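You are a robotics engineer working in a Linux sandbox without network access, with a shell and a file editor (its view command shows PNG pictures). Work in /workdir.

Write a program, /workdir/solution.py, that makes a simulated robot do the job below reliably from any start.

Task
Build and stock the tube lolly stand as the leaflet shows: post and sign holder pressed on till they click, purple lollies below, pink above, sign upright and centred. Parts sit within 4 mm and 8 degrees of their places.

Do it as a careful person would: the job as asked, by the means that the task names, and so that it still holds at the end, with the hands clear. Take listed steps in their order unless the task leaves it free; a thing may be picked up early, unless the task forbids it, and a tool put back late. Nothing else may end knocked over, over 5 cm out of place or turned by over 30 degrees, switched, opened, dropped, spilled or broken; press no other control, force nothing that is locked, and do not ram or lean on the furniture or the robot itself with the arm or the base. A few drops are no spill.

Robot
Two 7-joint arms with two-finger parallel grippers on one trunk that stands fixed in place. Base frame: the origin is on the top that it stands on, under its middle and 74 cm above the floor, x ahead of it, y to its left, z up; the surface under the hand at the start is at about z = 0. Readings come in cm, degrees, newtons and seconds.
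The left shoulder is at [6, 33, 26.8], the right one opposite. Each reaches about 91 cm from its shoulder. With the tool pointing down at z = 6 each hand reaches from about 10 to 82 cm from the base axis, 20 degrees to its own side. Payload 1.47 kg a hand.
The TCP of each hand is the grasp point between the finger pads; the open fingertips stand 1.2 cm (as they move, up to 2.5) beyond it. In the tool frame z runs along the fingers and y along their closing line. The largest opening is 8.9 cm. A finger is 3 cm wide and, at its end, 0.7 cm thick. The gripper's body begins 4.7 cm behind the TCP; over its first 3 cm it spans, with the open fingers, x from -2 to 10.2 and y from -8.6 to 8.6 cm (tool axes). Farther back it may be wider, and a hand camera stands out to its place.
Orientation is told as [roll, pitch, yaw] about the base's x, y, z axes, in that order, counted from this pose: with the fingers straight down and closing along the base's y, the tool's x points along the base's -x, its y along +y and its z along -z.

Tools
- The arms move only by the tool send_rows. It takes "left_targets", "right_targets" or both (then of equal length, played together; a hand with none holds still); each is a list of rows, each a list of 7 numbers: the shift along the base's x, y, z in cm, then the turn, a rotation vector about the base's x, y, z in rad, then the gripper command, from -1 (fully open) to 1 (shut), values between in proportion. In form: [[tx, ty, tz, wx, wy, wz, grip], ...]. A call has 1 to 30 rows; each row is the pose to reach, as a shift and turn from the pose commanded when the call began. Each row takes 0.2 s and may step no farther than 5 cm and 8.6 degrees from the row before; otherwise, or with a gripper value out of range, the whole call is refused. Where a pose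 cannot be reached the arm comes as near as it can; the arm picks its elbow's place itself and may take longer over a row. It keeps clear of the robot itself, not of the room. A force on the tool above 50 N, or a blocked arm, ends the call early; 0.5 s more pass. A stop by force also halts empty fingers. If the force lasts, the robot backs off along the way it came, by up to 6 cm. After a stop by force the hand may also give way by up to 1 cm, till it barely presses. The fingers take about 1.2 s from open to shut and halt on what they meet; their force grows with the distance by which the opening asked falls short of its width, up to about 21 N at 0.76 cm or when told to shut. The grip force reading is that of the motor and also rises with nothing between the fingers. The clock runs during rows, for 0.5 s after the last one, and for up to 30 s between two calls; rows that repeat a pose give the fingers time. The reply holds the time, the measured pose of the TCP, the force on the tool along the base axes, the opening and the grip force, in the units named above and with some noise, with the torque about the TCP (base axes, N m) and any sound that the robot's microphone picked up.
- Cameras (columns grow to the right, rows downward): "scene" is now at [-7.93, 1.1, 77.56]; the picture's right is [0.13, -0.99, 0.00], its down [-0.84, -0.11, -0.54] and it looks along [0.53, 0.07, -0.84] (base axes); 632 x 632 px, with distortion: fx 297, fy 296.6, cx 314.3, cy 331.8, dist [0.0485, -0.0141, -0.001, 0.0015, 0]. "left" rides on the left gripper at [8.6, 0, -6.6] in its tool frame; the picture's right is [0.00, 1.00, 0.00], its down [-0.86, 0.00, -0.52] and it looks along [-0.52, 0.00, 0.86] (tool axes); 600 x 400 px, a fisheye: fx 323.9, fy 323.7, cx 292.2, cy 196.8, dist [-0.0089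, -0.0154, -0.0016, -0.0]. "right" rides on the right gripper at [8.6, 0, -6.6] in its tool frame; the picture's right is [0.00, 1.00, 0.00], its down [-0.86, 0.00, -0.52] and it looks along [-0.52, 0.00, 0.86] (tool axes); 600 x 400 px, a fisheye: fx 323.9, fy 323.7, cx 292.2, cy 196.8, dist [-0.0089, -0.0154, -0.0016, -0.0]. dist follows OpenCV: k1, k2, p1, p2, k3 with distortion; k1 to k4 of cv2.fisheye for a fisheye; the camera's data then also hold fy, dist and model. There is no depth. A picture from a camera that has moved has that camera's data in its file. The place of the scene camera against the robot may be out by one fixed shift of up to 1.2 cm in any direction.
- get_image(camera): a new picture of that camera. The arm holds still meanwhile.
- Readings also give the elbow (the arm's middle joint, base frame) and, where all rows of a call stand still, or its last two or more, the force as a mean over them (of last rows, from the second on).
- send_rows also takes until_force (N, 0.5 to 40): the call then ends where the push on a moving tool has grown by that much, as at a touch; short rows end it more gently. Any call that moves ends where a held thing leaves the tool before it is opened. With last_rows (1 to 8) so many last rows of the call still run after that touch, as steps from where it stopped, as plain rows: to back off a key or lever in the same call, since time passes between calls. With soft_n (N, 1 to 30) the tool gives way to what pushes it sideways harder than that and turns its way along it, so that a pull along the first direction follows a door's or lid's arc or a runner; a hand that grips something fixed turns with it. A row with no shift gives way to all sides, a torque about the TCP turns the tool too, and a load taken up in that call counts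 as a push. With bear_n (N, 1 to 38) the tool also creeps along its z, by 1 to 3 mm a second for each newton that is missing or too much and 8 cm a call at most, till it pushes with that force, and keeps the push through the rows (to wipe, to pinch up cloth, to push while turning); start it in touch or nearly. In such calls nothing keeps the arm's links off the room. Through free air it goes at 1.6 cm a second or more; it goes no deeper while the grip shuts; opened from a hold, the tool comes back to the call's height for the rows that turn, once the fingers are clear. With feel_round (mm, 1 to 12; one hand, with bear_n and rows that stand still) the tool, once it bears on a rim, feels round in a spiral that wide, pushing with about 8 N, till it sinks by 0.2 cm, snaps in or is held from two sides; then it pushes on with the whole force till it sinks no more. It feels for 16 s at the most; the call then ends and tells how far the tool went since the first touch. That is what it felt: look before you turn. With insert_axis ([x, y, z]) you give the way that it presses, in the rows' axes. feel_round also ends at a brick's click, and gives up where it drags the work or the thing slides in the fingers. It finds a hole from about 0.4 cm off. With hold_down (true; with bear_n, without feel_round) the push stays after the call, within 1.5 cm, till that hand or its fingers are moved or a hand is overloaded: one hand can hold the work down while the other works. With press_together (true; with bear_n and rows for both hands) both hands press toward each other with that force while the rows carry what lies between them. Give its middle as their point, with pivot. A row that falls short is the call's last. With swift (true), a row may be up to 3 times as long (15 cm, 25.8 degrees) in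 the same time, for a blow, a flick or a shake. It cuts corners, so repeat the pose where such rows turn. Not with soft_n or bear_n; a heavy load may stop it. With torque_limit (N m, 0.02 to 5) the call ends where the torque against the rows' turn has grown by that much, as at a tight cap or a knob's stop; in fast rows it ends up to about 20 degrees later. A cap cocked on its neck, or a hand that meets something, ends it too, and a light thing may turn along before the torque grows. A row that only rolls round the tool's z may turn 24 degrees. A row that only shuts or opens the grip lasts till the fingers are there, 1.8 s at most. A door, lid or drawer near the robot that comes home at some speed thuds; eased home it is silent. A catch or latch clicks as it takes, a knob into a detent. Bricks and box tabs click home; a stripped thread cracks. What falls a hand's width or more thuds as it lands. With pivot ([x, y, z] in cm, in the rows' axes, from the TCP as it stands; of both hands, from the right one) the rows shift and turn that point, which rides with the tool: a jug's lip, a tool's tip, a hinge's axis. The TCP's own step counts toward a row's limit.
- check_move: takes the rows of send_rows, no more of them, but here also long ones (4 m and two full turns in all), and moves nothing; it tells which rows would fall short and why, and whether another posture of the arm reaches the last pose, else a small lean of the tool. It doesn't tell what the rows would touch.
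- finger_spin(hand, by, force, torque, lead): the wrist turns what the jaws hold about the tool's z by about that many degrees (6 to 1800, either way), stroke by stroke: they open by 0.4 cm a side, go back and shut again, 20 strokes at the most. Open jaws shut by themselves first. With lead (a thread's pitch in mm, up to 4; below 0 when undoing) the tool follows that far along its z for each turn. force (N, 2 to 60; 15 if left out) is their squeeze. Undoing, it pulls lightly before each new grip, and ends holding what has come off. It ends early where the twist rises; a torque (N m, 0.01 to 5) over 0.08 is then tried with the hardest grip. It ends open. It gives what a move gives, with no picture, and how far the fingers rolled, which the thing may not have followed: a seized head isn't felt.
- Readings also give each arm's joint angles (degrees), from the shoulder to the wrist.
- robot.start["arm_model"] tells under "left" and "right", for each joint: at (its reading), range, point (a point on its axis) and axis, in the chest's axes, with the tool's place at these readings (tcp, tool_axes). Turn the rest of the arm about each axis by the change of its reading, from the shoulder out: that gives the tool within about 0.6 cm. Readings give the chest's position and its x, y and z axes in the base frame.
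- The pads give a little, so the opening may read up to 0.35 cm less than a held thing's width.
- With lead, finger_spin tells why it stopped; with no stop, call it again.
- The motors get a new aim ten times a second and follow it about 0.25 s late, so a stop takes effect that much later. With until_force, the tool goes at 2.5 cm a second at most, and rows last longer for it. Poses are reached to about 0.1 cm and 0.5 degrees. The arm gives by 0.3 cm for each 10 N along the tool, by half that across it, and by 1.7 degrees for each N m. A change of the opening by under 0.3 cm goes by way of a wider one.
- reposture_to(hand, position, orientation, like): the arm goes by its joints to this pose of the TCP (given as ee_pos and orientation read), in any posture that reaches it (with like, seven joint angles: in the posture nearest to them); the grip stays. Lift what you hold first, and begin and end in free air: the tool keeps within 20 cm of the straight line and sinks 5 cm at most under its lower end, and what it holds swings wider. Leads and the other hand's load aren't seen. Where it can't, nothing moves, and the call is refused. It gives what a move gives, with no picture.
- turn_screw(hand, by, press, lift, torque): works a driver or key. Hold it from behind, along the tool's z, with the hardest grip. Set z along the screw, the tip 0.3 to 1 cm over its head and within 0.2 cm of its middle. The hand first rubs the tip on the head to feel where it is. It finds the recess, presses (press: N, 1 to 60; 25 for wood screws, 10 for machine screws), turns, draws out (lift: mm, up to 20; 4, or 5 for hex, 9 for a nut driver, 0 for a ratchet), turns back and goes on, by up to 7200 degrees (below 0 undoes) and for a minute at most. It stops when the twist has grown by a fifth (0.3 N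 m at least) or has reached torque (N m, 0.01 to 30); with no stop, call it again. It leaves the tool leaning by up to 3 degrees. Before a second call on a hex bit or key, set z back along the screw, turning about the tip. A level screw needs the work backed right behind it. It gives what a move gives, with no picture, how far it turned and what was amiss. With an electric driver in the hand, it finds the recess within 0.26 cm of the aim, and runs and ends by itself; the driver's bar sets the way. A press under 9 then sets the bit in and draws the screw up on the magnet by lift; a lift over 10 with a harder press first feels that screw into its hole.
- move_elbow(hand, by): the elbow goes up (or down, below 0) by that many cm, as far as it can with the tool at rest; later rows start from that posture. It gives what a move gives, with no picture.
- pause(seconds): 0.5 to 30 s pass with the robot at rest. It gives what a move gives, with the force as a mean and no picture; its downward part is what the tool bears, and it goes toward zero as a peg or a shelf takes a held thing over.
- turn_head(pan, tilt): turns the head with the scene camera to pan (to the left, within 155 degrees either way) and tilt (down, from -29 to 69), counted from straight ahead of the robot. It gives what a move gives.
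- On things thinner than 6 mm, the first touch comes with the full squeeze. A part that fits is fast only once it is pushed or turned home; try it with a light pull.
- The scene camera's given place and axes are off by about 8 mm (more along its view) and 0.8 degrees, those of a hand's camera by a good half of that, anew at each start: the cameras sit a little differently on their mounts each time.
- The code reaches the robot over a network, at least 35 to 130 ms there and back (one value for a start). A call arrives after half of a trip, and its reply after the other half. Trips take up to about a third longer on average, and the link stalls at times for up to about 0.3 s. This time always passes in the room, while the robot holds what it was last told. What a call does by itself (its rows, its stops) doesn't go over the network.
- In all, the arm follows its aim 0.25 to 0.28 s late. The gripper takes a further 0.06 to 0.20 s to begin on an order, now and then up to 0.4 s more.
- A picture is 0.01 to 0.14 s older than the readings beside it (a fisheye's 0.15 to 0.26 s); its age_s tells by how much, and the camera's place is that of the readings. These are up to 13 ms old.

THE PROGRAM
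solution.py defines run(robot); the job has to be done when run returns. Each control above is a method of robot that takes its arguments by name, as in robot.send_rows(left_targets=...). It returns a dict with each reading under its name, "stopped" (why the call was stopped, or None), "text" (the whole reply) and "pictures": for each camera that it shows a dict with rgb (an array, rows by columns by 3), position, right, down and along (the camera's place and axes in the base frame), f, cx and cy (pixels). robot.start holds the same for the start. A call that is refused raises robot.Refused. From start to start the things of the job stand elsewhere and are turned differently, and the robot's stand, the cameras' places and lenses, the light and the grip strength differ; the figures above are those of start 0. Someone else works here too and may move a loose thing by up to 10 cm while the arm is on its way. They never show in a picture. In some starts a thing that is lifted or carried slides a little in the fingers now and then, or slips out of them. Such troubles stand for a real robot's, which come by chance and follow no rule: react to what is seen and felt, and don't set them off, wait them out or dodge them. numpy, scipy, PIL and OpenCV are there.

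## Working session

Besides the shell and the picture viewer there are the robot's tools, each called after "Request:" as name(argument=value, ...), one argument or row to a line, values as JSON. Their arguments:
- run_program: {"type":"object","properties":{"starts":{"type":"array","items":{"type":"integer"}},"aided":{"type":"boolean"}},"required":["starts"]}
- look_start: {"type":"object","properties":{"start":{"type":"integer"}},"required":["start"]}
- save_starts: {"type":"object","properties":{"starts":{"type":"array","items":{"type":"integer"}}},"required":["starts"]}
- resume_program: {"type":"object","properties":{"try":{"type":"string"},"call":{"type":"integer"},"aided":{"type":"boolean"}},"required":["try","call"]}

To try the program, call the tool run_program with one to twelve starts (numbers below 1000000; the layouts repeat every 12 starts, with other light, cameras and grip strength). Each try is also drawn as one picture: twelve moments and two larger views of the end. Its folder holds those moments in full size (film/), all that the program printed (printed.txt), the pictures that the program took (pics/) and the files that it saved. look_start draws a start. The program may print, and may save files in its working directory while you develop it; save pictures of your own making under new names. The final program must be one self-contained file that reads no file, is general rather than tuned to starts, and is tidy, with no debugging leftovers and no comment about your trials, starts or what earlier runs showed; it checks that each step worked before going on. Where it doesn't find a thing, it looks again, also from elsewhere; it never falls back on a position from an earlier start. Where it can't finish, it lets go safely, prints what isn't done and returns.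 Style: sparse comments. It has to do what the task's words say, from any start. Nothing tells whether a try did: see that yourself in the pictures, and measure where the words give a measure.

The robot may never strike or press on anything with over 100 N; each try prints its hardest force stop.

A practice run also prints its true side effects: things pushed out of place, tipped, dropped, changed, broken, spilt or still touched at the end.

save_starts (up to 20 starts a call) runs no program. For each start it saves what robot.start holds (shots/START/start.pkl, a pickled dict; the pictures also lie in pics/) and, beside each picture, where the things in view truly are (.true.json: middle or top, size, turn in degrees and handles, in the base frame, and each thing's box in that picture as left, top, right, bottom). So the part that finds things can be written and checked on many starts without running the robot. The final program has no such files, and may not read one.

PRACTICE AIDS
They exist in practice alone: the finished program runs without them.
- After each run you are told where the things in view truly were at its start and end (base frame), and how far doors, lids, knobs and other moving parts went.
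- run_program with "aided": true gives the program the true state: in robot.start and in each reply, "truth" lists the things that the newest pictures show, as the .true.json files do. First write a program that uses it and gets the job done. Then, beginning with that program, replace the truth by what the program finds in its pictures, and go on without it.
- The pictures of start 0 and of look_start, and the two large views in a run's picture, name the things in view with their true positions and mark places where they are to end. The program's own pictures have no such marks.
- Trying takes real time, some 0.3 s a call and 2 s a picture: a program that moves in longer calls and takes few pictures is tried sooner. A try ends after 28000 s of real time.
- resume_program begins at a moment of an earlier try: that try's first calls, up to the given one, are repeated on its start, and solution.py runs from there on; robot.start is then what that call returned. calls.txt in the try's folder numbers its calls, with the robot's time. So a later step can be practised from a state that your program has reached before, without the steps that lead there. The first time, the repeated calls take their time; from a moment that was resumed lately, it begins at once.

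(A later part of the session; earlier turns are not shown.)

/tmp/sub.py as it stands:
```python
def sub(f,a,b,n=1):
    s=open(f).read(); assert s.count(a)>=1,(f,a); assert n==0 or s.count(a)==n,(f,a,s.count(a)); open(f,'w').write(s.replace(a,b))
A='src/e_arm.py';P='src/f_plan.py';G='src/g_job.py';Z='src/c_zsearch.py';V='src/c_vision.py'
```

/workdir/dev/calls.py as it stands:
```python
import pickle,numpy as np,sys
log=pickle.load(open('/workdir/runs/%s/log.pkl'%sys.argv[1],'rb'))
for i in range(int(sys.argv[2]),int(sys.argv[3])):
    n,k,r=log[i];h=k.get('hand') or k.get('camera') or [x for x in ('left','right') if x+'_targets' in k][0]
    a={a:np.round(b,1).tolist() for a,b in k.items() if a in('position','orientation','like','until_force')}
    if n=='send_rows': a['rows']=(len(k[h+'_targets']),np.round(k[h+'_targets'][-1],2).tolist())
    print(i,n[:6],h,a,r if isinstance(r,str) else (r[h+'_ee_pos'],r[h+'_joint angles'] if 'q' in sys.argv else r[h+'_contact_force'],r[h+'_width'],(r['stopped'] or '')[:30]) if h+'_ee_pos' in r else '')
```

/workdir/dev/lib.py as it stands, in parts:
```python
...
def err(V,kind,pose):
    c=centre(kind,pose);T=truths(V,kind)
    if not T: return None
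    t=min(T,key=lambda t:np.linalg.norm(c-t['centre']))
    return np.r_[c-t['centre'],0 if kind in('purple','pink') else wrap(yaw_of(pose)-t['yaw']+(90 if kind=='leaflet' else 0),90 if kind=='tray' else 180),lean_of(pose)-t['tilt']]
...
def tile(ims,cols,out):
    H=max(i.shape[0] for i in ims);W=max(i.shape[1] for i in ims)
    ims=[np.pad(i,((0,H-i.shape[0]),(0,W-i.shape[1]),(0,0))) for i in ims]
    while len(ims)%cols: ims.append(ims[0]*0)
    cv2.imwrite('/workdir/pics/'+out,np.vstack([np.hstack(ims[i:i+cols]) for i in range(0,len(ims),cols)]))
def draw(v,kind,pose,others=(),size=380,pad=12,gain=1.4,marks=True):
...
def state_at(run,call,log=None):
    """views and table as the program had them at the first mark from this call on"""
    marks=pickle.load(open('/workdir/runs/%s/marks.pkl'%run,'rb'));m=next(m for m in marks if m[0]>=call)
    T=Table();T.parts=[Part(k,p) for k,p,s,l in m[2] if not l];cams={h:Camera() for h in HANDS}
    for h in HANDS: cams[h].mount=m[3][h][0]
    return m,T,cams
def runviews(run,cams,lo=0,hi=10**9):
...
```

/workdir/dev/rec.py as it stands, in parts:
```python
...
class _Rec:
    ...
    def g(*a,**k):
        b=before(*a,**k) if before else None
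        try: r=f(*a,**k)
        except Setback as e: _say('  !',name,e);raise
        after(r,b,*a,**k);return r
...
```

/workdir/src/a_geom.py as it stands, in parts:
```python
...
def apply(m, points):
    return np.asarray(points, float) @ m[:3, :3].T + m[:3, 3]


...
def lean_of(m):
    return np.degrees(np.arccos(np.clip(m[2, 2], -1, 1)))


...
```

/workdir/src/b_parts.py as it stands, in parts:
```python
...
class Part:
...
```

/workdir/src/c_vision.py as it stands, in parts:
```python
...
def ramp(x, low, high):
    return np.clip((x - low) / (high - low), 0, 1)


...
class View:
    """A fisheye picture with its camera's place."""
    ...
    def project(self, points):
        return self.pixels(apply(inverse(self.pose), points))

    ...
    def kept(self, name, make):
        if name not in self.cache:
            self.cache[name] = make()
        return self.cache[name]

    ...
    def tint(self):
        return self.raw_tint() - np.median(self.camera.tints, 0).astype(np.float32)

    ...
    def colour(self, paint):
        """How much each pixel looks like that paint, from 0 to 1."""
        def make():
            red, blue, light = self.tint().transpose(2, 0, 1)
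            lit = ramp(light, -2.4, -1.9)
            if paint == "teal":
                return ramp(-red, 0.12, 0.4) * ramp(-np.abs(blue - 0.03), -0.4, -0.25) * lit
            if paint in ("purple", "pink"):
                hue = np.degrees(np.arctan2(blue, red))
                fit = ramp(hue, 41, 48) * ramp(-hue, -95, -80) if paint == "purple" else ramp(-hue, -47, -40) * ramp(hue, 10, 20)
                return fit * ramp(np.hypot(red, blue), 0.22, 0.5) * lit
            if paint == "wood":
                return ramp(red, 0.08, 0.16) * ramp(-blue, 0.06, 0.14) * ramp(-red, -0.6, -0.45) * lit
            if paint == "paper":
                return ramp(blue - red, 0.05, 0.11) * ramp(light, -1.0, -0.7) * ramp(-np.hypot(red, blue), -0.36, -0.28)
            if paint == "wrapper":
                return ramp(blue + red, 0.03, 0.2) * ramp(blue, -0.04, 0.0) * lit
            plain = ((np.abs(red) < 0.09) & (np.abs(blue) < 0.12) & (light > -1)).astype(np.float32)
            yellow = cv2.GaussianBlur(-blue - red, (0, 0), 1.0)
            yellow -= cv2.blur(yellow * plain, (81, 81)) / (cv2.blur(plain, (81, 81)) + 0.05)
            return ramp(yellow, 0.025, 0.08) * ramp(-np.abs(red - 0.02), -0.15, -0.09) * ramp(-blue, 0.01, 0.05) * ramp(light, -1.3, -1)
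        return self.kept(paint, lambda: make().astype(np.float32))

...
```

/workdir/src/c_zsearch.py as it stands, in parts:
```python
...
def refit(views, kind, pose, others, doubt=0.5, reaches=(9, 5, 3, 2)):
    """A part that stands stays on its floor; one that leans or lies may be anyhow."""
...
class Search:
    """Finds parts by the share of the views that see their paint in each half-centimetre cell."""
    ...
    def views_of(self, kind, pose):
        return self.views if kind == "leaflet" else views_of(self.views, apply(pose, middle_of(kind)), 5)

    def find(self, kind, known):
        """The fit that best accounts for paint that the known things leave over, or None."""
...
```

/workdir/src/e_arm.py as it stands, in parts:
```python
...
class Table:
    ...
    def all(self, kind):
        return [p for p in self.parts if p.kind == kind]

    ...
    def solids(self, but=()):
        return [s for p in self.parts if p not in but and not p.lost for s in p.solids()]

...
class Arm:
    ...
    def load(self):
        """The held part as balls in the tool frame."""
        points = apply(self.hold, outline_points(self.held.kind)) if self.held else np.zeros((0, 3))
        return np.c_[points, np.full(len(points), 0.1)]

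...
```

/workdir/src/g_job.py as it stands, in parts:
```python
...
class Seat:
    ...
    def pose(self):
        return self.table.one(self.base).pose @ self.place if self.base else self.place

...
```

Request:
run_program(
  starts=[26,28,31,25],
  aided=true,
)

```text
start 26: the program ran to its end; ended at 894 s after 446 calls; force stops 0; side effects: none; picture: runs/021_start26/film.png
truly, at the start (base frame, cm): weighted stand foot middle [35.1, 10.8, 1.9], turned -93.0 degrees; upper tier middle [24.6, 28.4, 1.2], turned -79.0 degrees; stand sign middle [22.2, -6.0, 5.1], turned -91.0 degrees; purple tube lolly middle [39.0, 24.0, 4.0], turned -86.0 degrees; purple tube lolly middle [12.8, 24.4, 4.0], turned -122.0 degrees; purple tube lolly middle [52.7, 31.3, 4.0], turned 41.0 degrees; purple tube lolly middle [44.7, 54.0, 4.0], turned 117.0 degrees; pink tube lolly middle [14.5, 0.4, 4.0], turned -29.0 degrees; pink tube lolly middle [15.5, -13.9, 4.0], turned 21.0 degrees; pink tube lolly middle [39.2, -9.5, 4.0], turned -131.0 degrees; pink tube lolly middle [23.5, -16.8, 4.0], turned -7.0 degrees; stand post middle [18.5, 15.8, 8.2], turned -94.0 degrees; sign holder middle [31.0, -3.1, 3.9], turned 98.0 degrees; leaflet middle [56.4, 4.4, 13.3], turned -90.0 degrees; grape lolly tray middle [33.0, 44.0, 1.1], turned -90.0 degrees; strawberry lolly tray middle [36.6, -17.4, 1.1], turned -104.0 degrees
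truly, at the end (base frame, cm): weighted stand foot middle [35.1, 10.8, 1.9], turned -93.0 degrees; upper tier middle [35.1, 10.8, 13.8], turned 87.0 degrees; stand sign middle [35.0, 10.8, 25.8], turned -92.0 degrees; purple tube lolly middle [28.6, 11.2, 5.8], turned -119.0 degrees; purple tube lolly middle [34.9, 4.2, 5.8], turned -155.0 degrees; purple tube lolly middle [41.7, 10.5, 5.8], turned -82.0 degrees; purple tube lolly middle [35.5, 17.4, 5.8], turned 53.0 degrees; pink tube lolly middle [32.5, 13.8, 17.0], turned -77.0 degrees; pink tube lolly middle [37.9, 7.7, 17.0], turned -12.0 degrees; pink tube lolly middle [32.1, 8.1, 17.0], turned -135.0 degrees; pink tube lolly middle [38.3, 13.6, 17.0], turned 96.0 degrees; stand post middle [35.1, 10.8, 9.4], turned -93.0 degrees; sign holder middle [35.1, 10.8, 19.0], turned 88.0 degrees; grape lolly tray middle [33.0, 44.0, 1.1], turned -90.0 degrees; strawberry lolly tray middle [36.6, -17.4, 1.1], turned -104.0 degrees
The stand is built and stocked.
calls 447, real 1125 s, cpu 197 s

start 28: the program ran to its end; ended at 814 s after 413 calls; force stops 0; side effects: none; picture: runs/021_start28/film.png
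truly, at the start (base frame, cm): weighted stand foot middle [34.1, 5.9, 1.9], turned -92.0 degrees; upper tier middle [17.0, 18.2, 1.2], turned 78.0 degrees; stand sign middle [24.7, -12.5, 5.1], turned -104.0 degrees; purple tube lolly middle [30.1, 20.1, 4.0], turned -30.0 degrees; purple tube lolly middle [42.7, 18.6, 4.0], turned 75.0 degrees; purple tube lolly middle [22.9, 31.2, 4.0], turned 60.0 degrees; purple tube lolly middle [46.5, 34.2, 4.4], turned 64.0 degrees; pink tube lolly middle [37.9, -9.8, 4.0], turned 22.0 degrees; pink tube lolly middle [17.8, -15.4, 4.0], turned -168.0 degrees; pink tube lolly middle [6.3, -22.3, 4.0], turned -104.0 degrees; pink tube lolly middle [39.5, -16.0, 4.0], turned -118.0 degrees; stand post middle [17.0, 4.8, 8.2], turned -99.0 degrees; sign holder middle [47.1, -14.0, 3.9], turned -41.0 degrees; grape lolly tray middle [41.8, 32.3, 1.1], turned -84.0 degrees; leaflet middle [61.6, -7.7, 13.3], turned -90.0 degrees; sign rest middle [24.7, -12.5, 1.0], turned -104.0 degrees
truly, at the end (base frame, cm): weighted stand foot middle [34.1, 5.9, 1.9], turned -92.0 degrees; upper tier middle [34.1, 6.0, 13.8], turned 89.0 degrees; stand sign middle [34.2, 6.0, 25.8], turned -91.0 degrees; purple tube lolly middle [34.3, 12.5, 5.8], turned -32.0 degrees; purple tube lolly middle [33.9, -0.7, 5.8], turned 43.0 degrees; purple tube lolly middle [40.7, 5.8, 5.8], turned 29.0 degrees; purple tube lolly middle [27.5, 6.2, 5.8], turned 17.0 degrees; pink tube lolly middle [37.0, 3.1, 17.0], turned 5.0 degrees; pink tube lolly middle [31.3, 8.9, 17.0], turned 177.0 degrees; pink tube lolly middle [37.1, 8.9, 17.0], turned 179.0 degrees; pink tube lolly middle [31.2, 3.2, 17.0], turned 167.0 degrees; stand post middle [34.1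, 5.9, 9.4], turned -92.0 degrees; sign holder middle [34.1, 6.0, 19.0], turned -91.0 degrees; grape lolly tray middle [41.8, 32.3, 1.1], turned -84.0 degrees; strawberry lolly tray middle [33.0, -30.0, 1.1], turned -90.0 degrees
The stand is built and stocked.
calls 414, real 1095 s, cpu 165 s

start 31: the program ran to its end; ended at 1288 s after 606 calls; force stops 0; side effects: none; picture: runs/021_start31/film.png
truly, at the start (base frame, cm): weighted stand foot middle [39.5, 4.4, 1.9], turned -3.0 degrees; upper tier middle [38.0, 22.4, 1.2], turned 177.0 degrees; stand sign middle [13.3, 2.7, 5.1], turned -98.0 degrees; purple tube lolly middle [39.2, 38.0, 4.4], turned 35.0 degrees; purple tube lolly middle [51.6, 37.8, 4.0], turned 59.0 degrees; purple tube lolly middle [9.9, 25.6, 4.0], turned -162.0 degrees; purple tube lolly middle [32.0, 54.0, 4.0], turned -80.0 degrees; pink tube lolly middle [20.8, -11.9, 4.0], turned 109.0 degrees; pink tube lolly middle [27.2, 1.0, 4.0], turned 80.0 degrees; pink tube lolly middle [14.9, -13.5, 4.0], turned -56.0 degrees; pink tube lolly middle [27.4, -12.5, 4.0], turned -94.0 degrees; stand post middle [16.8, 20.1, 8.2], turned -60.0 degrees; sign holder middle [24.3, 8.5, 1.7], turned -58.0 degrees; grape lolly tray middle [35.8, 39.4, 1.1], turned -91.0 degrees; leaflet middle [61.0, 4.2, 13.3], turned -90.0 degrees; strawberry lolly tray middle [33.0, -25.0, 1.1], turned -90.0 degrees
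truly, at the end (base frame, cm): weighted stand foot middle [39.5, 4.4, 1.9], turned -3.0 degrees; upper tier middle [38.0, 22.4, 1.2], turned 177.0 degrees; stand sign middle [13.3, 2.7, 5.1], turned -98.0 degrees; purple tube lolly middle [39.8, 11.0, 5.8], turned 2.0 degrees; purple tube lolly middle [39.1, -2.2, 5.8], turned -35.0 degrees; purple tube lolly middle [9.9, 25.6, 4.0], turned -162.0 degrees; purple tube lolly middle [32.9, 4.8, 5.8], turned -82.0 degrees; pink tube lolly middle [20.8, -11.9, 4.0], turned 109.0 degrees; pink tube lolly middle [27.2, 1.0, 4.0], turned 80.0 degrees; pink tube lolly middle [14.9, -13.5, 4.0], turned -56.0 degrees; pink tube lolly middle [27.4, -12.5, 4.0], turned -94.0 degrees; stand post middle [16.8, 20.1, 8.2], turned -60.0 degrees; sign holder middle [24.3, 8.5, 1.7], turned -58.0 degrees; grape lolly tray middle [35.8, 39.4, 1.1], turned -91.0 degrees; strawberry lolly tray middle [33.0, -25.0, 1.1], turned -90.0 degrees
Setback: the right hand fell short by 8.8 cm and 0 degrees.
Setback: the right hand fell short by 8.8 cm and 0 degrees.
Setback: the right hand fell short by 9.0 cm and 0 degrees.
Setback: the right hand fell short by 8.9 cm and 0 degrees.
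Setback: the right hand fell short by 9.0 cm and 0 degrees.
Setback: the right hand fell short by 8.8 cm and 0 degrees.
Setback: the right hand fell short by 9.0 cm and 0 degrees.
Setback: the right hand fell short by 8.8 cm and 0 degrees.
Setback: the right hand fell short by 9.0 cm and 0 degrees.
Setback: the right hand fell short by 8.9 cm and 0 degrees.
Not done: purple, post, tier, holder, pink, pink, pink, pink, sign
calls 607, real 1424 s, cpu 278 s

start 25: the program ran to its end; ended at 1330 s after 614 calls; force stops 0; side effects: none; picture: runs/021_start25/film.png
truly, at the start (base frame, cm): weighted stand foot middle [35.8, 6.4, 1.9], turned -90.0 degrees; upper tier middle [34.1, 23.3, 1.2], turned -98.0 degrees; stand sign middle [29.3, -8.8, 5.1], turned -123.0 degrees; purple tube lolly middle [19.4, 18.9, 4.0], turned 9.0 degrees; purple tube lolly middle [38.9, 50.4, 4.0], turned 110.0 degrees; purple tube lolly middle [13.8, 43.5, 4.0], turned 22.0 degrees; purple tube lolly middle [6.8, 12.1, 4.0], turned 19.0 degrees; pink tube lolly middle [48.2, -19.1, 4.0], turned -57.0 degrees; pink tube lolly middle [35.5, -33.9, 4.4], turned 132.0 degrees; pink tube lolly middle [29.3, -22.8, 4.4], turned -167.0 degrees; pink tube lolly middle [26.5, -16.5, 4.0], turned -11.0 degrees; stand post middle [20.3, 10.2, 8.2], turned -83.0 degrees; sign holder middle [23.6, -4.0, 0.8], turned 176.0 degrees; leaflet middle [57.8, 14.1, 13.3], turned -91.0 degrees; sign rest middle [29.3, -8.9, 1.0], turned -123.0 degrees; grape lolly tray middle [33.0, 39.0, 1.1], turned -90.0 degrees
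truly, at the end (base frame, cm): weighted stand foot middle [35.8, 6.4, 1.9], turned -90.0 degrees; upper tier middle [35.8, 6.4, 13.8], turned 89.0 degrees; stand sign middle [36.0, 6.5, 26.0], turned -90.0 degrees; purple tube lolly middle [35.8, -0.1, 5.8], turned -6.0 degrees; purple tube lolly middle [35.9, 13.0, 5.8], turned 19.0 degrees; purple tube lolly middle [42.4, 6.3, 5.8], turned -98.0 degrees; purple tube lolly middle [29.2, 6.4, 5.8], turned 34.0 degrees; pink tube lolly middle [32.9, 3.6, 17.0], turned -43.0 degrees; pink tube lolly middle [38.7, 3.5, 17.0], turned 100.0 degrees; pink tube lolly middle [32.9, 9.4, 17.0], turned 26.0 degrees; pink tube lolly middle [38.8, 9.3, 17.0], turned 109.0 degrees; stand post middle [35.8, 6.4, 9.4], turned -90.0 degrees; sign holder middle [35.9, 6.4, 19.2], turned -90.0 degrees; leaflet middle [57.8, 14.1, 13.3], turned -91.0 degrees; strawberry lolly tray middle [33.6, -29.0, 1.1], turned -102.0 degrees; grape lolly tray middle [33.0, 39.0, 1.1], turned -90.0 degrees
Setback: the holder part is not where it was.
Setback: the holder part is not where it was.
Setback: no way was found to grasp the holder part.
The stand is built and stocked.
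calls 615, real 1710 s, cpu 383 s
```

```bash
cd /workdir; sed -n 1,75p runs/021_start31/dev.txt | cut -c1-250 | grep -v "base foot"
```

```text
  70 STOCK 13 views; edges [-52.   66.5  66. ] [array([-0.23, -0.  ,  0.06, -0.07,  0.08, -0.25]), array([-0.09, -0.15,  0.58, -0.28,  0.35,  0.35])]
  70       post  [16.89 20.1   0.8 ] lean 0 err[ 0.09  0.   -0.05  4.53  0.  ]
  70       tray  [ 32.99 -24.66   0.  ] lean 0 err[-0.01  0.34  0.    0.11  0.  ]
  70       holder  [22.29 11.79  1.02] lean 80 err[ 0.01  0.02 -0.01 -8.38 -0.81]
  70       missing [] empty 12
  70 PICK purple left [39.23 38.06  0.4 ] lean 0 cost 0.0 pitch 0
  76    hover err[ 0.05  0.06 -0.    0.    0.  ] sup [0.89] n 89
  79    picked True w 2.16
  85    hold err[-0.    0.09  0.    0.   -0.46] sup [0.71 0.82] n84 tip moved [-0.07 -0.03 -0.01] swing -0.6
  87    push True off [-0.04  0.02 -0.  ] F [-0.8  0.9  4.7]
  91    placed True seat err[0.01 0.12 0.   0.   0.  ] sup [0.66 0.7 ] n173
  91 PICK purple left [32.07 54.03  0.  ] lean 0 cost 0.2 pitch 0
  98    hover err[0.1  0.06 0.   0.   0.  ] sup [0.92] n 91
 101    picked True w 2.14
 107    hold err[-0.03  0.05 -0.1   0.    1.47] sup [0.86 0.  ] n53 tip moved [-0.23 -0.01  0.06] swing -1.4
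 112    push True off [-0.01 -0.04 -0.06] F [-0.5 -0.5  4.3]
 116    placed True seat err[0.09 0.06 0.   0.   0.  ] sup [0.8  0.81] n167
 116 PICK purple left [51.72 37.83  0.  ] lean 0 cost 0.4 pitch 0
 123    hover err[0.1  0.08 0.   0.   0.  ] sup [0.9] n 91
 126    picked True w 2.16
 133    hold err[0.02 0.02 0.08 0.   1.2 ] sup [0.85 0.71] n141 tip moved [-0.16 -0.03 -0.15] swing -1.3
 135    push True off [ 0.01 -0.06  0.14] F [-0.7  0.6  3.6]
 139    placed True seat err[0.05 0.13 0.   0.   0.  ] sup [0.65 0.8 ] n187
 139 PICK post right [16.89 20.1   0.8 ] lean 0 cost 5.4 pitch 0
 153   ! pick the right hand fell short by 8.8 cm and 0 degrees
 186 STOCK 13 views; edges [-52.   66.5  66. ] 
 186       post  [16.89 20.1   0.8 ] lean 0 err[ 0.09  0.   -0.05  4.53  0.  ]
 186       tray  [ 32.99 -24.66   0.  ] lean 0 err[-0.01  0.34  0.    0.11  0.  ]
 186       holder  [22.29 11.79  1.02] lean 80 err[ 0.01  0.02 -0.01 -8.38 -0.81]
 186       missing [] empty 9
 186 PICK post right [16.89 20.1   0.8 ] lean 0 cost 5.4 pitch 0
 199   ! pick the right hand fell short by 8.8 cm and 0 degrees
 240 STOCK 13 views; edges [-52.   66.5  66. ] 
 240       post  [16.89 20.1   0.8 ] lean 0 err[ 0.09  0.   -0.05  4.53  0.  ]
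 240       holder  [22.29 11.79  1.02] lean 80 err[ 0.01  0.02 -0.01 -8.38 -0.81]
 240       missing [] empty 9
 240 PICK post right [16.89 20.1   0.8 ] lean 0 cost 5.4 pitch 0
 253   ! pick the right hand fell short by 9.0 cm and 0 degrees
 288 STOCK 13 views; edges [-52.   66.5  66. ] 
 288       post  [16.89 20.1   0.8 ] lean 0 err[ 0.09  0.   -0.05  4.53  0.  ]
 288       holder  [22.29 11.79  1.02] lean 80 err[ 0.01  0.02 -0.01 -8.38 -0.81]
 288       missing [] empty 9
 288 PICK post right [16.89 20.1   0.8 ] lean 0 cost 5.4 pitch 0
 301   ! pick the right hand fell short by 8.9 cm and 0 degrees
 344 STOCK 13 views; edges [-52.   66.5  66. ] 
 344       post  [16.89 20.1   0.8 ] lean 0 err[ 0.09  0.   -0.05  4.53  0.  ]
 344       holder  [22.29 11.79  1.02] lean 80 err[ 0.01  0.02 -0.01 -8.38 -0.81]
 344       missing [] empty 9
 344 PICK post right [16.89 20.1   0.8 ] lean 0 cost 5.4 pitch 0
 357   ! pick the right hand fell short by 9.0 cm and 0 degrees
 394 STOCK 13 views; edges [-52.   66.5  66. ] 
 394       post  [16.89 20.1   0.8 ] lean 0 err[ 0.09  0.   -0.05  4.53  0.  ]
 394       holder  [22.29 11.79  1.02] lean 80 err[ 0.01  0.02 -0.01 -8.38 -0.81]
 394       missing [] empty 9
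 394 PICK post right [16.89 20.1   0.8 ] lean 0 cost 5.4 pitch 0
 407   ! pick the right hand fell short by 8.8 cm and 0 degrees
 440 STOCK 13 views; edges [-52.   66.5  66. ] 
 440       post  [16.89 20.1   0.8 ] lean 0 err[ 0.09  0.   -0.05  4.53  0.  ]
 440       holder  [22.29 11.79  1.02] lean 80 err[ 0.01  0.02 -0.01 -8.38 -0.81]
 440       missing [] empty 9
 440 PICK post right [16.89 20.1   0.8 ] lean 0 cost 5.4 pitch 0
 453   ! pick the right hand fell short by 9.0 cm and 0 degrees
 486 STOCK 13 views; edges [-52.   66.5  66. ] 
 486       post  [16.89 20.1   0.8 ] lean 0 err[ 0.09  0.   -0.05  4.53  0.  ]
 486       holder  [22.29 11.79  1.02] lean 80 err[ 0.01  0.02 -0.01 -8.38 -0.81]
 486       missing [] empty 9
 486 PICK post right [16.89 20.1   0.8 ] lean 0 cost 5.4 pitch 0
 499   ! pick the right hand fell short by 8.8 cm and 0 degrees
 540 STOCK 13 views; edges [-52.   66.5  66. ] 
 540       post  [16.89 20.1   0.8 ] lean 0 err[ 0.09  0.   -0.05  4.53  0.  ]
 540       holder  [22.29 11.79  1.02] lean 80 err[ 0.01  0.02 -0.01 -8.38 -0.81]
 540       missing [] empty 9
```

```bash
cd /workdir && grep -n -A 70 "PICK holder" runs/021_start25/dev.txt | cut -c1-250 | grep -v "base foot\|base tier" | head -70
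```

```text
50: 225 PICK holder left [23.81 -0.13  0.86] lean 91 cost 11.3 pitch 90
51- 243    hover err[ 0.   -0.04 -0.11  0.28 -0.93] sup [0.26 0.33 0.23] n 472
52- 246    picked True w 1.39
53- 246    placed False  err[ 0.04  0.03  3.48 -0.01 -1.1 ] sup [0.26 0.33 0.23] n472
54- 252    hold err[ 0.02 -0.07  0.04 -0.08 -0.74] sup [0.31 0.43] n166 tip moved [ 0.15 -0.02 -0.02] swing 0.4
55- 254    push True off [0.06 0.01 0.02] F [0.  0.3 1. ]
56- 256    placed True  err[ 0.08  0.1  -2.09 -0.   -1.  ] sup [0.27 0.31] n169
57: 256 PICK holder left [27.93 18.42  0.81] lean 90 cost 4.6 pitch 60
58- 270   ! pick the holder part is not where it was
59- 306 STOCK 13 views; edges [-53.   66.5  66. ] 
60- 306       holder  [28.16 18.31  1.47] lean 94 err[ 0.06 -0.2   0.39  1.46  2.15]
61- 306       missing [] empty 6
62: 306 PICK holder left [28.16 18.31  1.47] lean 94 cost 8.0 pitch 60
63- 318   ! pick the holder part is not where it was
64- 351 STOCK 13 views; edges [-53.   66.5  66. ] 
65- 351       tray  [32.88 38.58  0.  ] lean 0 err[-0.12 -0.42  0.   -0.04  0.  ]
66- 351       holder  [28.23 18.2   2.  ] lean 97 err[ 0.08 -0.3   0.71  3.22  5.28]
67- 351       missing [] empty 6
68- 351 PICK sign right [28.79 -8.72  0.6 ] lean 0 cost 2.4 pitch 0
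69- 362    hover err[-0.25  0.01  0.   -0.02 -3.  ] sup [0.42 0.35 0.  ] n 391
70- 365    picked True w 0.29
71- 387 STOCK 7 views; edges [-53.   66.5  66. ] 
72- 387       tray  [32.88 38.58  0.  ] lean 0 err[-0.12 -0.42  0.   -0.04  0.  ]
73- 387       holder  [28.26 18.29  1.33] lean 92 err[ 0.1  -0.17  0.36  2.39  0.43]
74- 387       missing [] empty 6
75- 394    hold err[-0.04 -0.09  0.1   0.43  0.06] sup [0.08 0.78] n489 tip moved [ 0.05  0.   -0.12] swing 0.0
76- 398   [send_rows ['the right tool went since the first touch: [-0.11, 0.25, -1.4]', '(right hand): it sank and bears again, or is held from two sides']]
77- 399    push True off [-0.11  0.42  0.13] F [-0.7 -1.2  2.9]
78- 401    placed True  err[-0.04  0.04 -3.4   0.12  0.  ] sup [0.08 0.79] n486
79: 401 PICK holder left [28.26 18.29  1.33] lean 92 cost 8.9 pitch 60
80- 419    hover err[ 0.05 -0.04 -0.15  0.53 -1.31] sup [0.25 0.28 0.26] n 336
81- 422    picked True w 2.14
84- 429    hold err[-0.14 -0.09 -0.05 -3.42 -0.66] sup [0.37 0.41] n213 tip moved [ 0.05 -0.07 -0.02] swing 0.1
85- 436    push True off [ 0.04 -0.02  0.01] F [-0.7 -0.9  2.1]
86- 438    placed True seat err[-0.06 -0.08 -3.64 -3.39 -1.  ] sup [0.26 0.35] n215
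87- 438 PICK pink right [ 48.16 -19.15   0.  ] lean 0 cost 1.1 pitch 0
88- 447    hover err[-0.06 -0.01  0.    0.    0.  ] sup [0.92] n 91
89- 450    picked True w 2.18
92- 457    hold err[-0.2  -0.17 -0.12  0.    2.97] sup [0.88 0.  ] n39 tip moved [-0.37  0.03  0.08] swing -3.1
95- 461    hold err[-0.05 -0.13 -0.13  0.   -1.62] sup [0.72 0.24] n44 tip moved [0.18 0.04 0.05] swing 1.5
96- 463    push True off [-0.01 -0.13 -0.15] F [0.  0.4 0.6]
97- 467    placed True seat err[-0.04  0.    0.    0.    0.  ] sup [0.73 0.93] n119
98- 467 PICK pink right [ 35.4  -33.99   0.4 ] lean 0 cost 1.7 pitch 0
99- 476    hover err[-0.01 -0.08 -0.    0.    0.  ] sup [0.87] n 91
100- 479    picked True w 2.1
103- 485    hold err[-0.08 -0.01 -0.05  0.   -0.15] sup [0.82 0.  ] n89 tip moved [-0.12  0.03  0.04] swing -0.7
104- 489    push True off [ 0.05  0.07 -0.09] F [-1.4 -0.7  3.2]
105- 493    placed True seat err[-0.04 -0.12  0.    0.   -1.  ] sup [0.8  0.83] n172
106- 493 PICK pink right [ 29.26 -22.85   0.4 ] lean 0 cost 3.5 pitch 15
107- 502    hover err[ 0.03 -0.1  -0.    0.    0.  ] sup [0.8] n 89
108- 505    picked True w 2.15
111- 512    hold err[-0.02 -0.03 -0.04  0.    1.46] sup [0.9  0.26] n93 tip moved [-0.16  0.    0.05] swing -1.6
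112- 515    push True off [0.03 0.   0.01] F [-0.2 -1.5  3.9]
113- 519    placed True seat err[ 0.06 -0.06  0.    0.    0.  ] sup [0.71 0.52] n178
114- 519 PICK pink left [ 26.45 -16.53   0.  ] lean 0 cost 3.8 pitch 0
115- 530    hover err[-0.01 -0.04  0.    0.    0.  ] sup [0.86] n 91
116- 533    picked True w 2.08
119- 539    hold err[-0.06 -0.06 -0.02  0.    1.46] sup [0.88 0.  ] n91 tip moved [-0.24  0.01  0.03] swing -1.6
120- 542    push True off [ 0.02 -0.02 -0.02] F [-0.3  0.7  3.2]
121- 546    placed True seat err[-0.03 -0.02  0.    0.    0.  ] sup [0.86 0.74] n172
122- 546 PICK sign left [29.26 -8.86  0.6 ] lean 0 cost 1.1 pitch 0
123- 560    hover err[0.   0.02 0.   0.36 0.  ] sup [0.57 0.83 0.79] n 492
124- 563    picked True w 0.28
127- 570    hold err[-0.06 -0.07  0.05 -0.3   0.13] sup [0.88 0.89] n292 tip moved [ 0.09  0.04 -0.09] swing 0.0
128- 575    push True off [ 0.11 -0.02  0.2 ] F [0.1 0.4 3.3]
129- 581    signfit err[-0.29  0.07 -0.17 -1.11  0.51] [0.16 0.03 4.48] 1.5115504129137418 [0.84]
130- 581    placed True seat err[-0.26 -0.08 -0.15 -0.39 -1.  ] sup [0.84] n278
131- 614 STOCK 13 views; edges [-53.   66.5  66. ] 
132- 614       rest  [29.26 -8.86  0.  ] lean 0 err[ 0.16 -0.26  0.    0.12  0.  ]
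133- 614       sign seated [35.74  6.42 21.35] lean 0 err[-0.26 -0.08 -0.15 -0.39 -1.  ]
```

```bash
cd /workdir && python3 dev/calls.py 021_start31 139 154 q | cut -c1-330; echo; python3 dev/calls.py 021_start25 429 439 | cut -c1-250; grep -n "^ 43[0-9] " runs/021_start25/dev.txt | cut -c1-200
```

```text
139 get_im right {} 
140 repost left {'position': [41.0, 33.0, 40.0], 'orientation': [0.0, 0.0, 180.0], 'like': [-0.0, -22.9, 0.0, 111.1, -0.0, 91.8, -0.0]} ([41.09, 32.95, 39.99], [1.5, -22.9, -0.9, 111.1, -0.6, 91.7, 0.5], 3.0, '')
141 send_r left {'rows': (2, [0.0, 0.0, 0.0, 0.0, 0.0, 0.0, -1.0])} ([41.03, 33.08, 39.97], [1.5, -23.0, -1.0, 111.2, -0.7, 91.7, 0.4], 8.88, '')
142 send_r left {'rows': (3, [3.55, -0.06, 3.91, -0.01, 0.26, 0.0, -1.0])} ([44.5, 32.94, 44.04], [1.4, -0.1, -1.5, 79.9, 0.3, 115.1, 0.0], 8.88, '')
143 repost left {'position': [44.6, 33.0, 43.9], 'orientation': [0.0, -15.0, -180.0], 'like': [0.0, 0.0, 0.0, 80.0, 0.0, 115.0, 0.0]} ([44.57, 33.01, 43.92], [1.3, 0.1, -1.5, 79.9, 0.3, 115.2, 0.0], 8.88, '')
144 repost left {'position': [44.6, 33.0, 43.9], 'orientation': [0.0, -15.0, -180.0], 'like': [160.0, 0.0, -160.0, 80.0, 0.0, 115.0, 0.0]} ([44.56, 33.0, 43.93], [1.3, 0.0, -1.5, 79.9, 0.3, 115.2, 0.0], 8.88, '')
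145 send_r right {'rows': (2, [0.0, 0.0, 0.0, 0.0, 0.0, 0.0, 0.45])} ([35.9, -14.28, 17.13], [23.0, -29.0, 1.4, 159.4, 33.1, 37.7, 104.8], 2.39, '')
146 repost right {'position': [21.8, 23.5, 23.2], 'orientation': [-0.0, -0.0, 124.5], 'like': [74.3, 22.8, 0.0, 86.4, 0.0, 70.8, 129.8]} ([21.77, 23.51, 23.19], [73.3, 22.8, 1.3, 86.3, -0.5, 71.0, 130.2], 2.39, '')
147 get_im right {} 
148 send_r right {'rows': (4, [0.0, 0.0, 8.0, 0.0, 0.0, 0.0, 0.45])} ([21.78, 23.48, 31.01], [73.1, 22.7, 1.7, 73.6, -0.6, 83.7, 130.2], 2.39, '')
149 repost right {'position': [11.9, 16.7, 39.2], 'orientation': [-0.0, -0.0, 124.5], 'like': [83.2, 6.2, 0.0, 82.6, 0.0, 91.2, 138.6]} ([11.95, 16.71, 39.08], [78.2, 6.3, 5.3, 82.6, -0.5, 91.2, 139.0], 2.39, '')
150 send_r right {'rows': (7, [-0.0, -0.01, -15.9, 0.0, -0.0, 0.0, 0.45])} ([11.99, 16.76, 32.08], [77.5, 4.3, 5.9, 96.6, -0.4, 79.1, 138.9], 2.39, '')
151 send_r right {'rows': (4, [-0.04, -0.06, -8.9, -0.0, -0.0, 0.0, 0.45])} ([11.99, 16.77, 31.97], [77.4, 4.3, 5.9, 96.8, -0.4, 78.9, 138.9], 2.39, '')
152 send_r right {'rows': (4, [-0.04, -0.07, -8.79, -0.0, -0.0, 0.0, 0.45])} ([11.99, 16.77, 31.98], [77.5, 4.3, 5.9, 96.8, -0.4, 78.9, 138.9], 2.39, '')
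153 send_r right {'rows': (4, [-0.04, -0.07, -8.8, -0.0, -0.0, 0.0, 0.45])} ([11.99, 16.77, 31.97], [77.5, 4.3, 5.9, 96.8, -0.4, 78.9, 138.9], 2.39, '')

429 get_im right {} 
430 send_r left {'until_force': 4, 'rows': (3, [0.08, 0.0, -1.5, -0.01, -0.0, 0.0, 1.0])} ([33.42, 6.5, 19.39], [0.0, -0.3, 0.2], 2.14, '')
431 send_r left {'rows': (14, [0.0, 0.0, 0.0, 0.0, 0.0, 0.0, 1.0])} ([33.37, 6.45, 18.36], [-2.3, -1.8, 2.6], 2.14, '')
432 send_r left {'rows': (8, [0.0, 0.0, 0.0, 0.0, 0.0, 0.0, 1.0])} ([33.35, 6.45, 18.32], [0.1, -1.6, 4.9], 2.14, '')
433 send_r left {'rows': (10, [0.0, 0.0, 0.0, 0.0, 0.0, 0.0, 1.0])} ([33.38, 6.42, 17.52], [-4.5, 2.8, 13.9], 2.14, '')
434 send_r left {'rows': (10, [0.0, 0.0, 0.0, 0.0, 0.0, 0.0, 1.0])} ([33.37, 6.4, 17.5], [-7.1, 5.1, 20.7], 2.11, '')
435 send_r left {'rows': (10, [0.0, 0.0, 0.0, 0.0, 0.0, 0.0, 1.0])} ([33.4, 6.4, 17.24], [-5.3, 6.3, 23.9], 2.36, '')
436 send_r left {'until_force': 2.5, 'rows': (7, [0.0, 0.0, 0.6, 0.0, 0.0, 0.0, 1.0])} ([33.42, 6.5, 17.27], [-0.7, -0.9, 2.1], 2.41, 'stopped in row 4 (left hand): ')
437 send_r left {'rows': (2, [0.0, 0.0, 0.0, 0.0, 0.0, 0.0, 0.26])} ([33.43, 6.55, 17.23], [0.0, 0.6, 0.4], 3.24, '')
438 send_r left {'rows': (5, [-5.2, 0.03, 2.99, 0.0, 0.0, 0.0, 0.26])} ([28.15, 6.53, 20.16], [-0.5, -0.1, -0.4], 3.24, '')
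85: 436    push True off [ 0.04 -0.02  0.01] F [-0.7 -0.9  2.1]
86: 438    placed True seat err[-0.06 -0.08 -3.64 -3.39 -1.  ] sup [0.26 0.35] n215
87: 438 PICK pink right [ 48.16 -19.15   0.  ] lean 0 cost 1.1 pitch 0
```

```bash
cd /workdir && python3 dev/calls.py 021_start25 256 271 | grep -n get_im; cat > /tmp/h.py <<'E'
exec(open('/workdir/dev/lib.py').read())
run='021_start25';m,T,cams=state_at(run,256);V=runviews(run,cams,257,270)
H=[p for p in T.parts if p.kind=='holder'][0];others=T.solids([H]);print(len(V),H.pose[:3,3])
f=refit(V,'holder',H.pose,others,0.5,(16,8,4,2));print(f.support,f.each,f.count,err(V,'holder',f.pose))
tile([draw(v,'holder',f.pose,others,420) for v in V]+[draw(v,'holder',f.pose,others,420,marks=False) for v in V],len(V),'h.png')
E
python3 /tmp/h.py; grep -c "heard: snap" runs/02[01]_start*/dev.txt | tr '\n' ' '; python3 - <<'E'
import pickle,glob
for f in sorted(glob.glob('/workdir/runs/02[01]_start*/log.pkl')):
    log=pickle.load(open(f,'rb'))
    print(f.split('/')[-2],[(i,r['heard'],k.get('bear_n')) for i,(n,k,r) in enumerate(log) if isinstance(r,dict) and r.get('heard')][:6],[ (i,round(r[k['hand']+'_joint angles'][2])) for i,(n,k,r) in enumerate(log) if n=='reposture_to' and isinstance(r,dict) and k['like'][2]==-160][:4])
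E
```

```text
7:262 get_im left {} 
11:266 get_im left {} 
15:270 get_im left {} 
3 [27.93 18.42  0.81]
0.2546696878063789 [np.float64(0.32179494473327613), np.float64(0.23291305509537313), np.float64(0.19700419499400437)] 383 [-0.03 -0.02 -0.04  0.46  0.14]
runs/020_start12/dev.txt:2 runs/020_start13/dev.txt:2 runs/020_start14/dev.txt:2 runs/020_start15/dev.txt:2 runs/020_start17/dev.txt:2 runs/020_start18/dev.txt:2 runs/020_start19/dev.txt:0 runs/020_start20/dev.txt:2 runs/020_start21/dev.txt:2 runs/020_start22/dev.txt:2 runs/020_start23/dev.txt:2 runs/021_start25/dev.txt:1 runs/021_start26/dev.txt:2 runs/021_start28/dev.txt:2 runs/021_start31/dev.txt:0 020_start12 [(193, 'snap', 4), (242, 'snap', 8)] [(144, -141), (298, -135), (327, -138)]
020_start13 [(198, 'snap', 8), (345, 'snap', 8)] [(148, -135)]
020_start14 [(195, 'snap', 8), (267, 'snap', 15)] []
020_start15 [(203, 'snap', 8), (307, 'snap', 15)] [(148, -137), (259, -143), (415, -144)]
020_start17 [(260, 'snap', 4), (309, 'snap', 15)] [(426, -135)]
020_start18 [(197, 'snap', 15), (254, 'snap', 15)] [(341, -135)]
020_start19 [(249, 'thud', None)] [(187, -134), (233, -136), (293, -140), (302, -138)]
020_start20 [(111, 'thud, thud', None), (261, 'snap', 4), (326, 'snap', 15)] [(268, -142)]
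020_start21 [(201, 'snap', 4), (248, 'snap', 15)] [(333, -138), (359, -134)]
020_start22 [(193, 'snap', 8), (243, 'snap', 15)] [(224, -141)]
020_start23 [(187, 'snap', 8), (238, 'snap', 15)] [(219, -141), (331, -133)]
021_start25 [(197, 'snap', 4)] [(144, 0)]
021_start26 [(191, 'snap', 4), (266, 'snap', 15)] []
021_start28 [(188, 'snap', 4), (237, 'snap', 15)] []
021_start31 [] [(144, -2), (189, 0), (243, -1), (291, 0)]
```

View /workdir/pics/h.png

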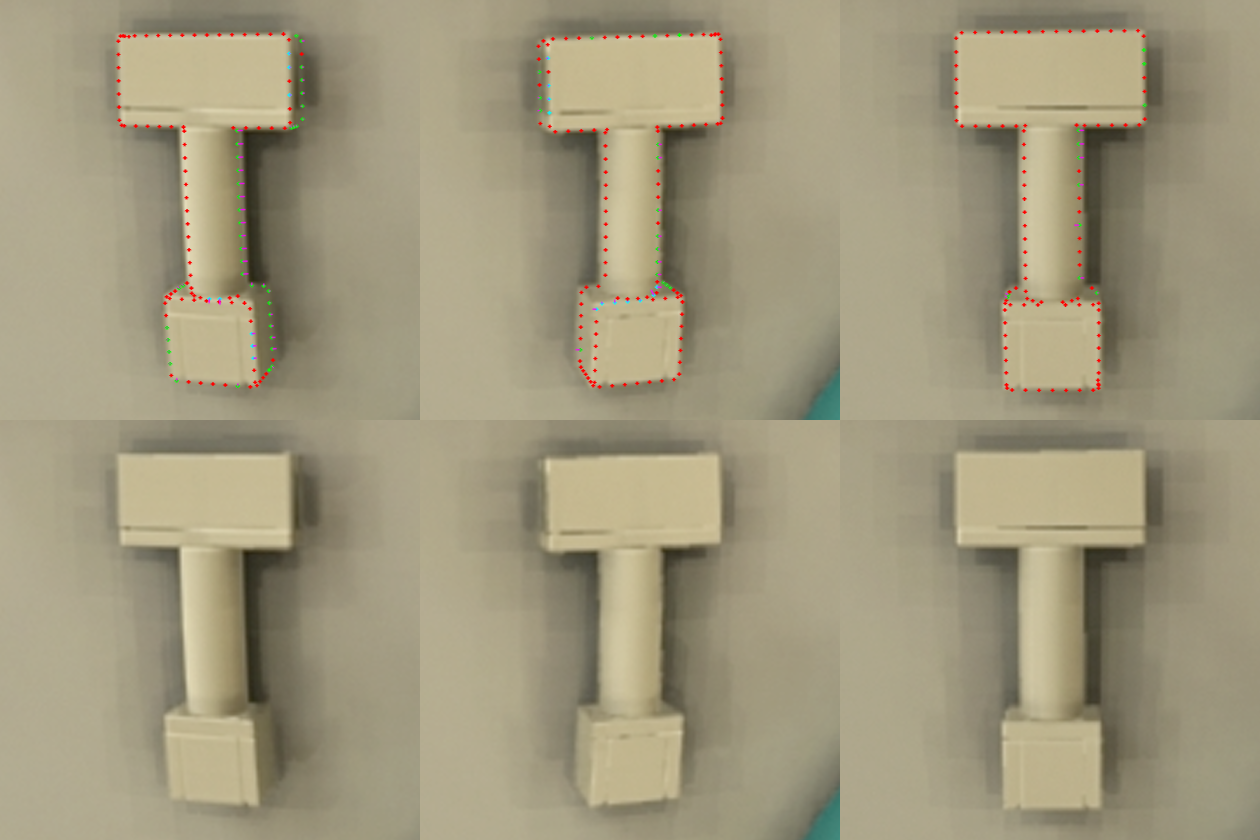

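```bash
cd /workdir && cat >> /tmp/h.py <<'E'
ims=[]
for v in V:
    c=v.project(apply(f.pose,(0,0,4)));x,y=int(c[0]),int(c[1]);t=v.tint()
    print([t[int(p[1]),int(p[0])] for p in v.project(apply(f.pose,[(0,0,6.9),(0,0,4),(0,0,1),(3.5,0,4),(6,0,4)]))])
    sl=np.s_[max(y-110,0):y+110,x-110:x+110]
    ims+=[cv2.resize(cv2.cvtColor((np.clip(m[sl],0,1)*255).astype(np.uint8),cv2.COLOR_GRAY2BGR),None,fx=1.5,fy=1.5) for m in (v.colour('cream'),(-t[...,0]-t[...,1])*3+.4,t[...,2]+.5)]
tile(ims,3,'h2.png')
E
python3 /tmp/h.py
```

```text
3 [27.93 18.42  0.81]
0.2546696878063789 [np.float64(0.32179494473327613), np.float64(0.23291305509537313), np.float64(0.19700419499400437)] 383 [-0.03 -0.02 -0.04  0.46  0.14]
[array([ 0.02, -0.07,  0.3 ], dtype=float32), array([ 0.03, -0.13,  0.13], dtype=float32), array([ 0.01, -0.09,  0.27], dtype=float32), array([-0.01, -0.  ,  0.06], dtype=float32), array([-0.01,  0.02,  0.11], dtype=float32)]
[array([ 0.02, -0.1 ,  0.28], dtype=float32), array([ 0.01, -0.08,  0.33], dtype=float32), array([ 0.02, -0.1 ,  0.26], dtype=float32), array([ 0.01, -0.02,  0.07], dtype=float32), array([-0.01, -0.01,  0.12], dtype=float32)]
[array([ 0.01, -0.08,  0.25], dtype=float32), array([ 0.01, -0.07,  0.24], dtype=float32), array([ 0.02, -0.08,  0.24], dtype=float32), array([ 0.  , -0.02, -0.  ], dtype=float32), array([-0.02, -0.01,  0.07], dtype=float32)]
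```

View /workdir/pics/h2.png

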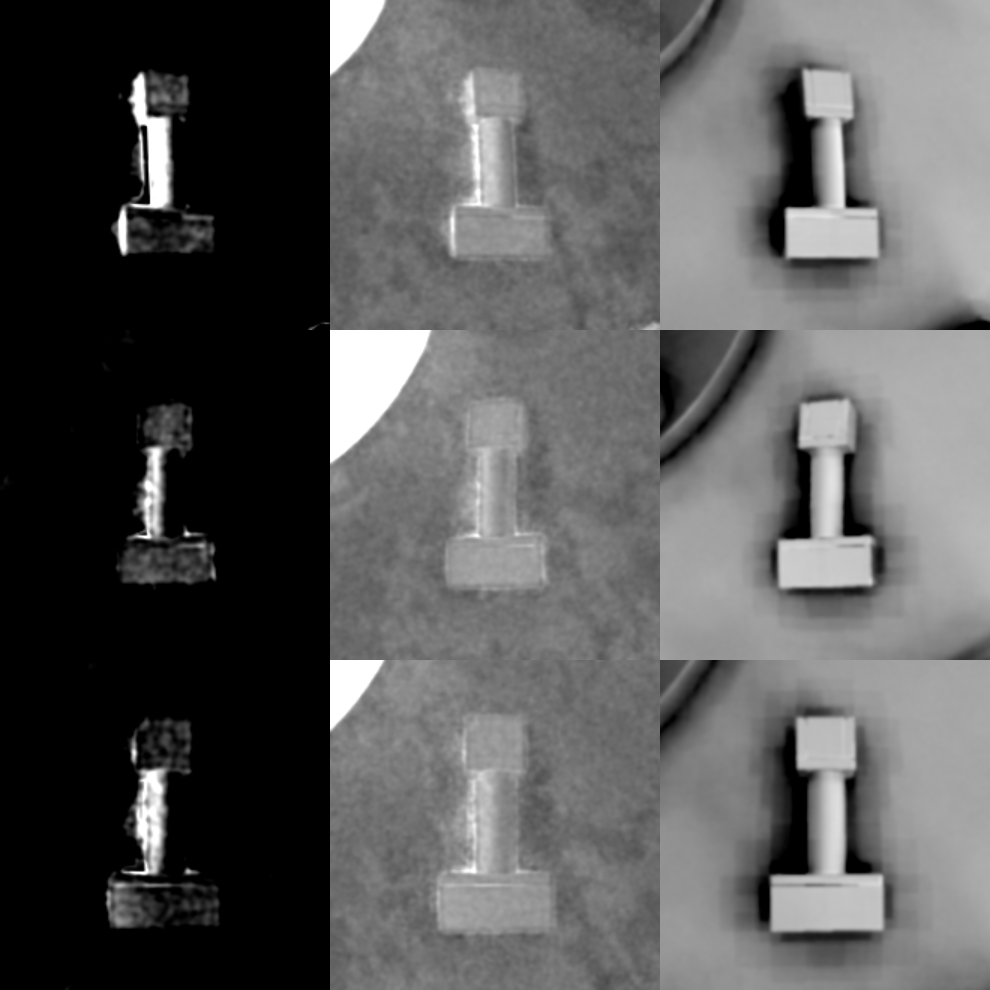

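```bash
cd /workdir && cat > dev/t_holder.py <<'E'
exec(open('/workdir/dev/lib.py').read())
import sys
old=View.colour
def make_new(k,lo):
    def colour(self,paint):
        if paint!='cream' or k==0: return old(self,paint)
        def make():
            red, blue, light = self.tint().transpose(2, 0, 1)
            plain = ((np.abs(red) < 0.09) & (np.abs(blue) < 0.12) & (light > -1)).astype(np.float32)
            def above(x): return x - cv2.blur(x * plain, (81, 81)) / (cv2.blur(plain, (81, 81)) + 0.05)
            yellow = above(cv2.GaussianBlur(-blue - red, (0, 0), 1.0)) + k * np.clip(above(light) - lo, 0, 0.3)
            return ramp(yellow, 0.025, 0.08) * ramp(-np.abs(red - 0.02), -0.15, -0.09) * ramp(-blue, 0.01, 0.05) * ramp(light, -1.3, -1)
        return self.kept(paint, lambda: make().astype(np.float32))
    return colour
for run in sys.argv[1:]:
    m,T,cams=state_at(run,0);log=pickle.load(open('/workdir/runs/%s/log.pkl'%run,'rb'))
    V=runviews(run,cams,0,m[0])[:13];S=Search(V,(-10,-55),(70,66));known=T.solids(T.all('holder'));out=[]
    for k,lo in ((0,0),(.15,.05),(.25,.1)):
        View.colour=make_new(k,lo)
        for v in V: v.cache.pop('cream',None)
        f=S.find('holder',known)
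        if not f: out.append('none');continue
        e=err(V,'holder',f.pose);g=S.find('holder',known+Part('holder',f.pose).solids())
        out.append('sup %.2f e %s false %s'%(f.support,e is not None and '%.2f %.0f'%(np.linalg.norm(e[:3]),e[3]),g and '%.2f %s'%(g.support,g.pose[:2,3].round())))
    print(run[4:],' | '.join(out),flush=True)
E
(timeout 570 python3 dev/t_holder.py 020_start1{2,3,4,5,7,8,9} 021_start25 > /tmp/a.txt 2>&1 & timeout 570 python3 dev/t_holder.py 020_start2{0,1,2,3} 021_start{26,28,31} > /tmp/b.txt 2>&1; wait); cat /tmp/a.txt /tmp/b.txt
```

```text
start12 sup 0.59 e 0.06 -1 false None | sup 0.59 e 0.07 -1 false None | sup 0.59 e 0.06 -1 false None
start13 sup 0.73 e 0.18 0 false None | sup 0.75 e 0.18 0 false None | sup 0.74 e 0.18 0 false None
start14 sup 0.46 e 0.01 -1 false None | sup 0.50 e 0.06 -0 false None | sup 0.50 e 0.07 -0 false None
start15 sup 0.50 e 0.17 -3 false None | sup 0.52 e 0.14 -1 false None | sup 0.51 e 0.14 -1 false None
start17 sup 0.41 e 0.18 1 false None | sup 0.42 e 0.18 1 false None | sup 0.42 e 0.18 1 false None
start18 sup 0.46 e 0.25 -0 false None | sup 0.46 e 0.25 -0 false None | sup 0.46 e 0.25 -0 false None
start19 sup 0.43 e 0.11 -13 false None | sup 0.62 e 0.06 -6 false None | sup 0.64 e 0.06 -7 false None
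start25 sup 0.61 e 0.05 1 false None | sup 0.74 e 0.04 1 false None | sup 0.74 e 0.04 1 false None
start20 sup 0.44 e 0.15 2 false None | sup 0.47 e 0.13 1 false None | sup 0.46 e 0.14 1 false None
start21 sup 0.40 e 0.04 0 false None | sup 0.44 e 0.08 -0 false None | sup 0.44 e 0.07 -0 false None
start22 sup 0.51 e 0.12 -1 false None | sup 0.52 e 0.10 -2 false None | sup 0.52 e 0.10 -3 false None
start23 sup 0.44 e 0.12 1 false None | sup 0.46 e 0.11 0 false None | sup 0.46 e 0.11 0 false None
start26 sup 0.46 e 0.15 -1 false None | sup 0.48 e 0.12 0 false None | sup 0.48 e 0.13 0 false None
start28 sup 0.39 e 0.03 -2 false 0.45 [ 65. -29.] | sup 0.43 e 0.03 0 false 0.45 [ 65. -29.] | sup 0.43 e 0.03 0 false 0.45 [ 65. -29.]
start31 sup 0.59 e 0.08 -9 false None | sup 0.71 e 0.07 -10 false None | sup 0.71 e 0.07 -9 false None
```

```bash
cd /workdir && python3 - <<'E'
exec(open('/tmp/sub.py').read())
sub(V,'''            yellow = cv2.GaussianBlur(-blue - red, (0, 0), 1.0)
            yellow -= cv2.blur(yellow * plain, (81, 81)) / (cv2.blur(plain, (81, 81)) + 0.05)
''','''            yellow = cv2.GaussianBlur(-blue - red, (0, 0), 1.0)
            yellow, bright = (x - cv2.blur(x * plain, (81, 81)) / (cv2.blur(plain, (81, 81)) + 0.05) for x in (yellow, light))
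            yellow += 0.06 * ramp(bright, 0.07, 0.35)
''')
E
cat > /tmp/h3.py <<'E'
exec(open('/workdir/dev/lib.py').read())
run='021_start28';m,T,cams=state_at(run,0);V=runviews(run,cams,0,m[0])[:13];S=Search(V,(-10,-55),(70,66));known=T.solids(T.all('holder'))
f=S.find('holder',known);g=S.find('holder',known+Part('holder',f.pose).solids())
for x in (f,g): print(x.pose[:3,3],lean_of(x.pose),x.support,x.count,x.merit,np.array(x.each))
W=S.views_of('holder',g.pose);tile([draw(v,'holder',g.pose,known,300,pad=50) for v in W]+[draw(v,'holder',f.pose,known,300) for v in S.views_of('holder',f.pose)],5,'h.png')
E
python3 /tmp/h3.py; python3 /tmp/h.py | head -2
```

```text
[ 47.07 -13.97   0.  ] 0.0 0.433341483109662 365 0.6724341884003344 [0.45 0.4  0.41 0.48 0.43]
[ 64.74 -29.3    2.  ] 88.72713175666641 0.45278966706727336 87 0.3877001255589069 [0.   0.45 0.   0.  ]
3 [27.93 18.42  0.81]
0.6238973767221753 [np.float64(0.6366845809942925), np.float64(0.6361170622612001), np.float64(0.5957879585539375)] 396 [-0.02 -0.02 -0.01  0.59  0.1 ]
```

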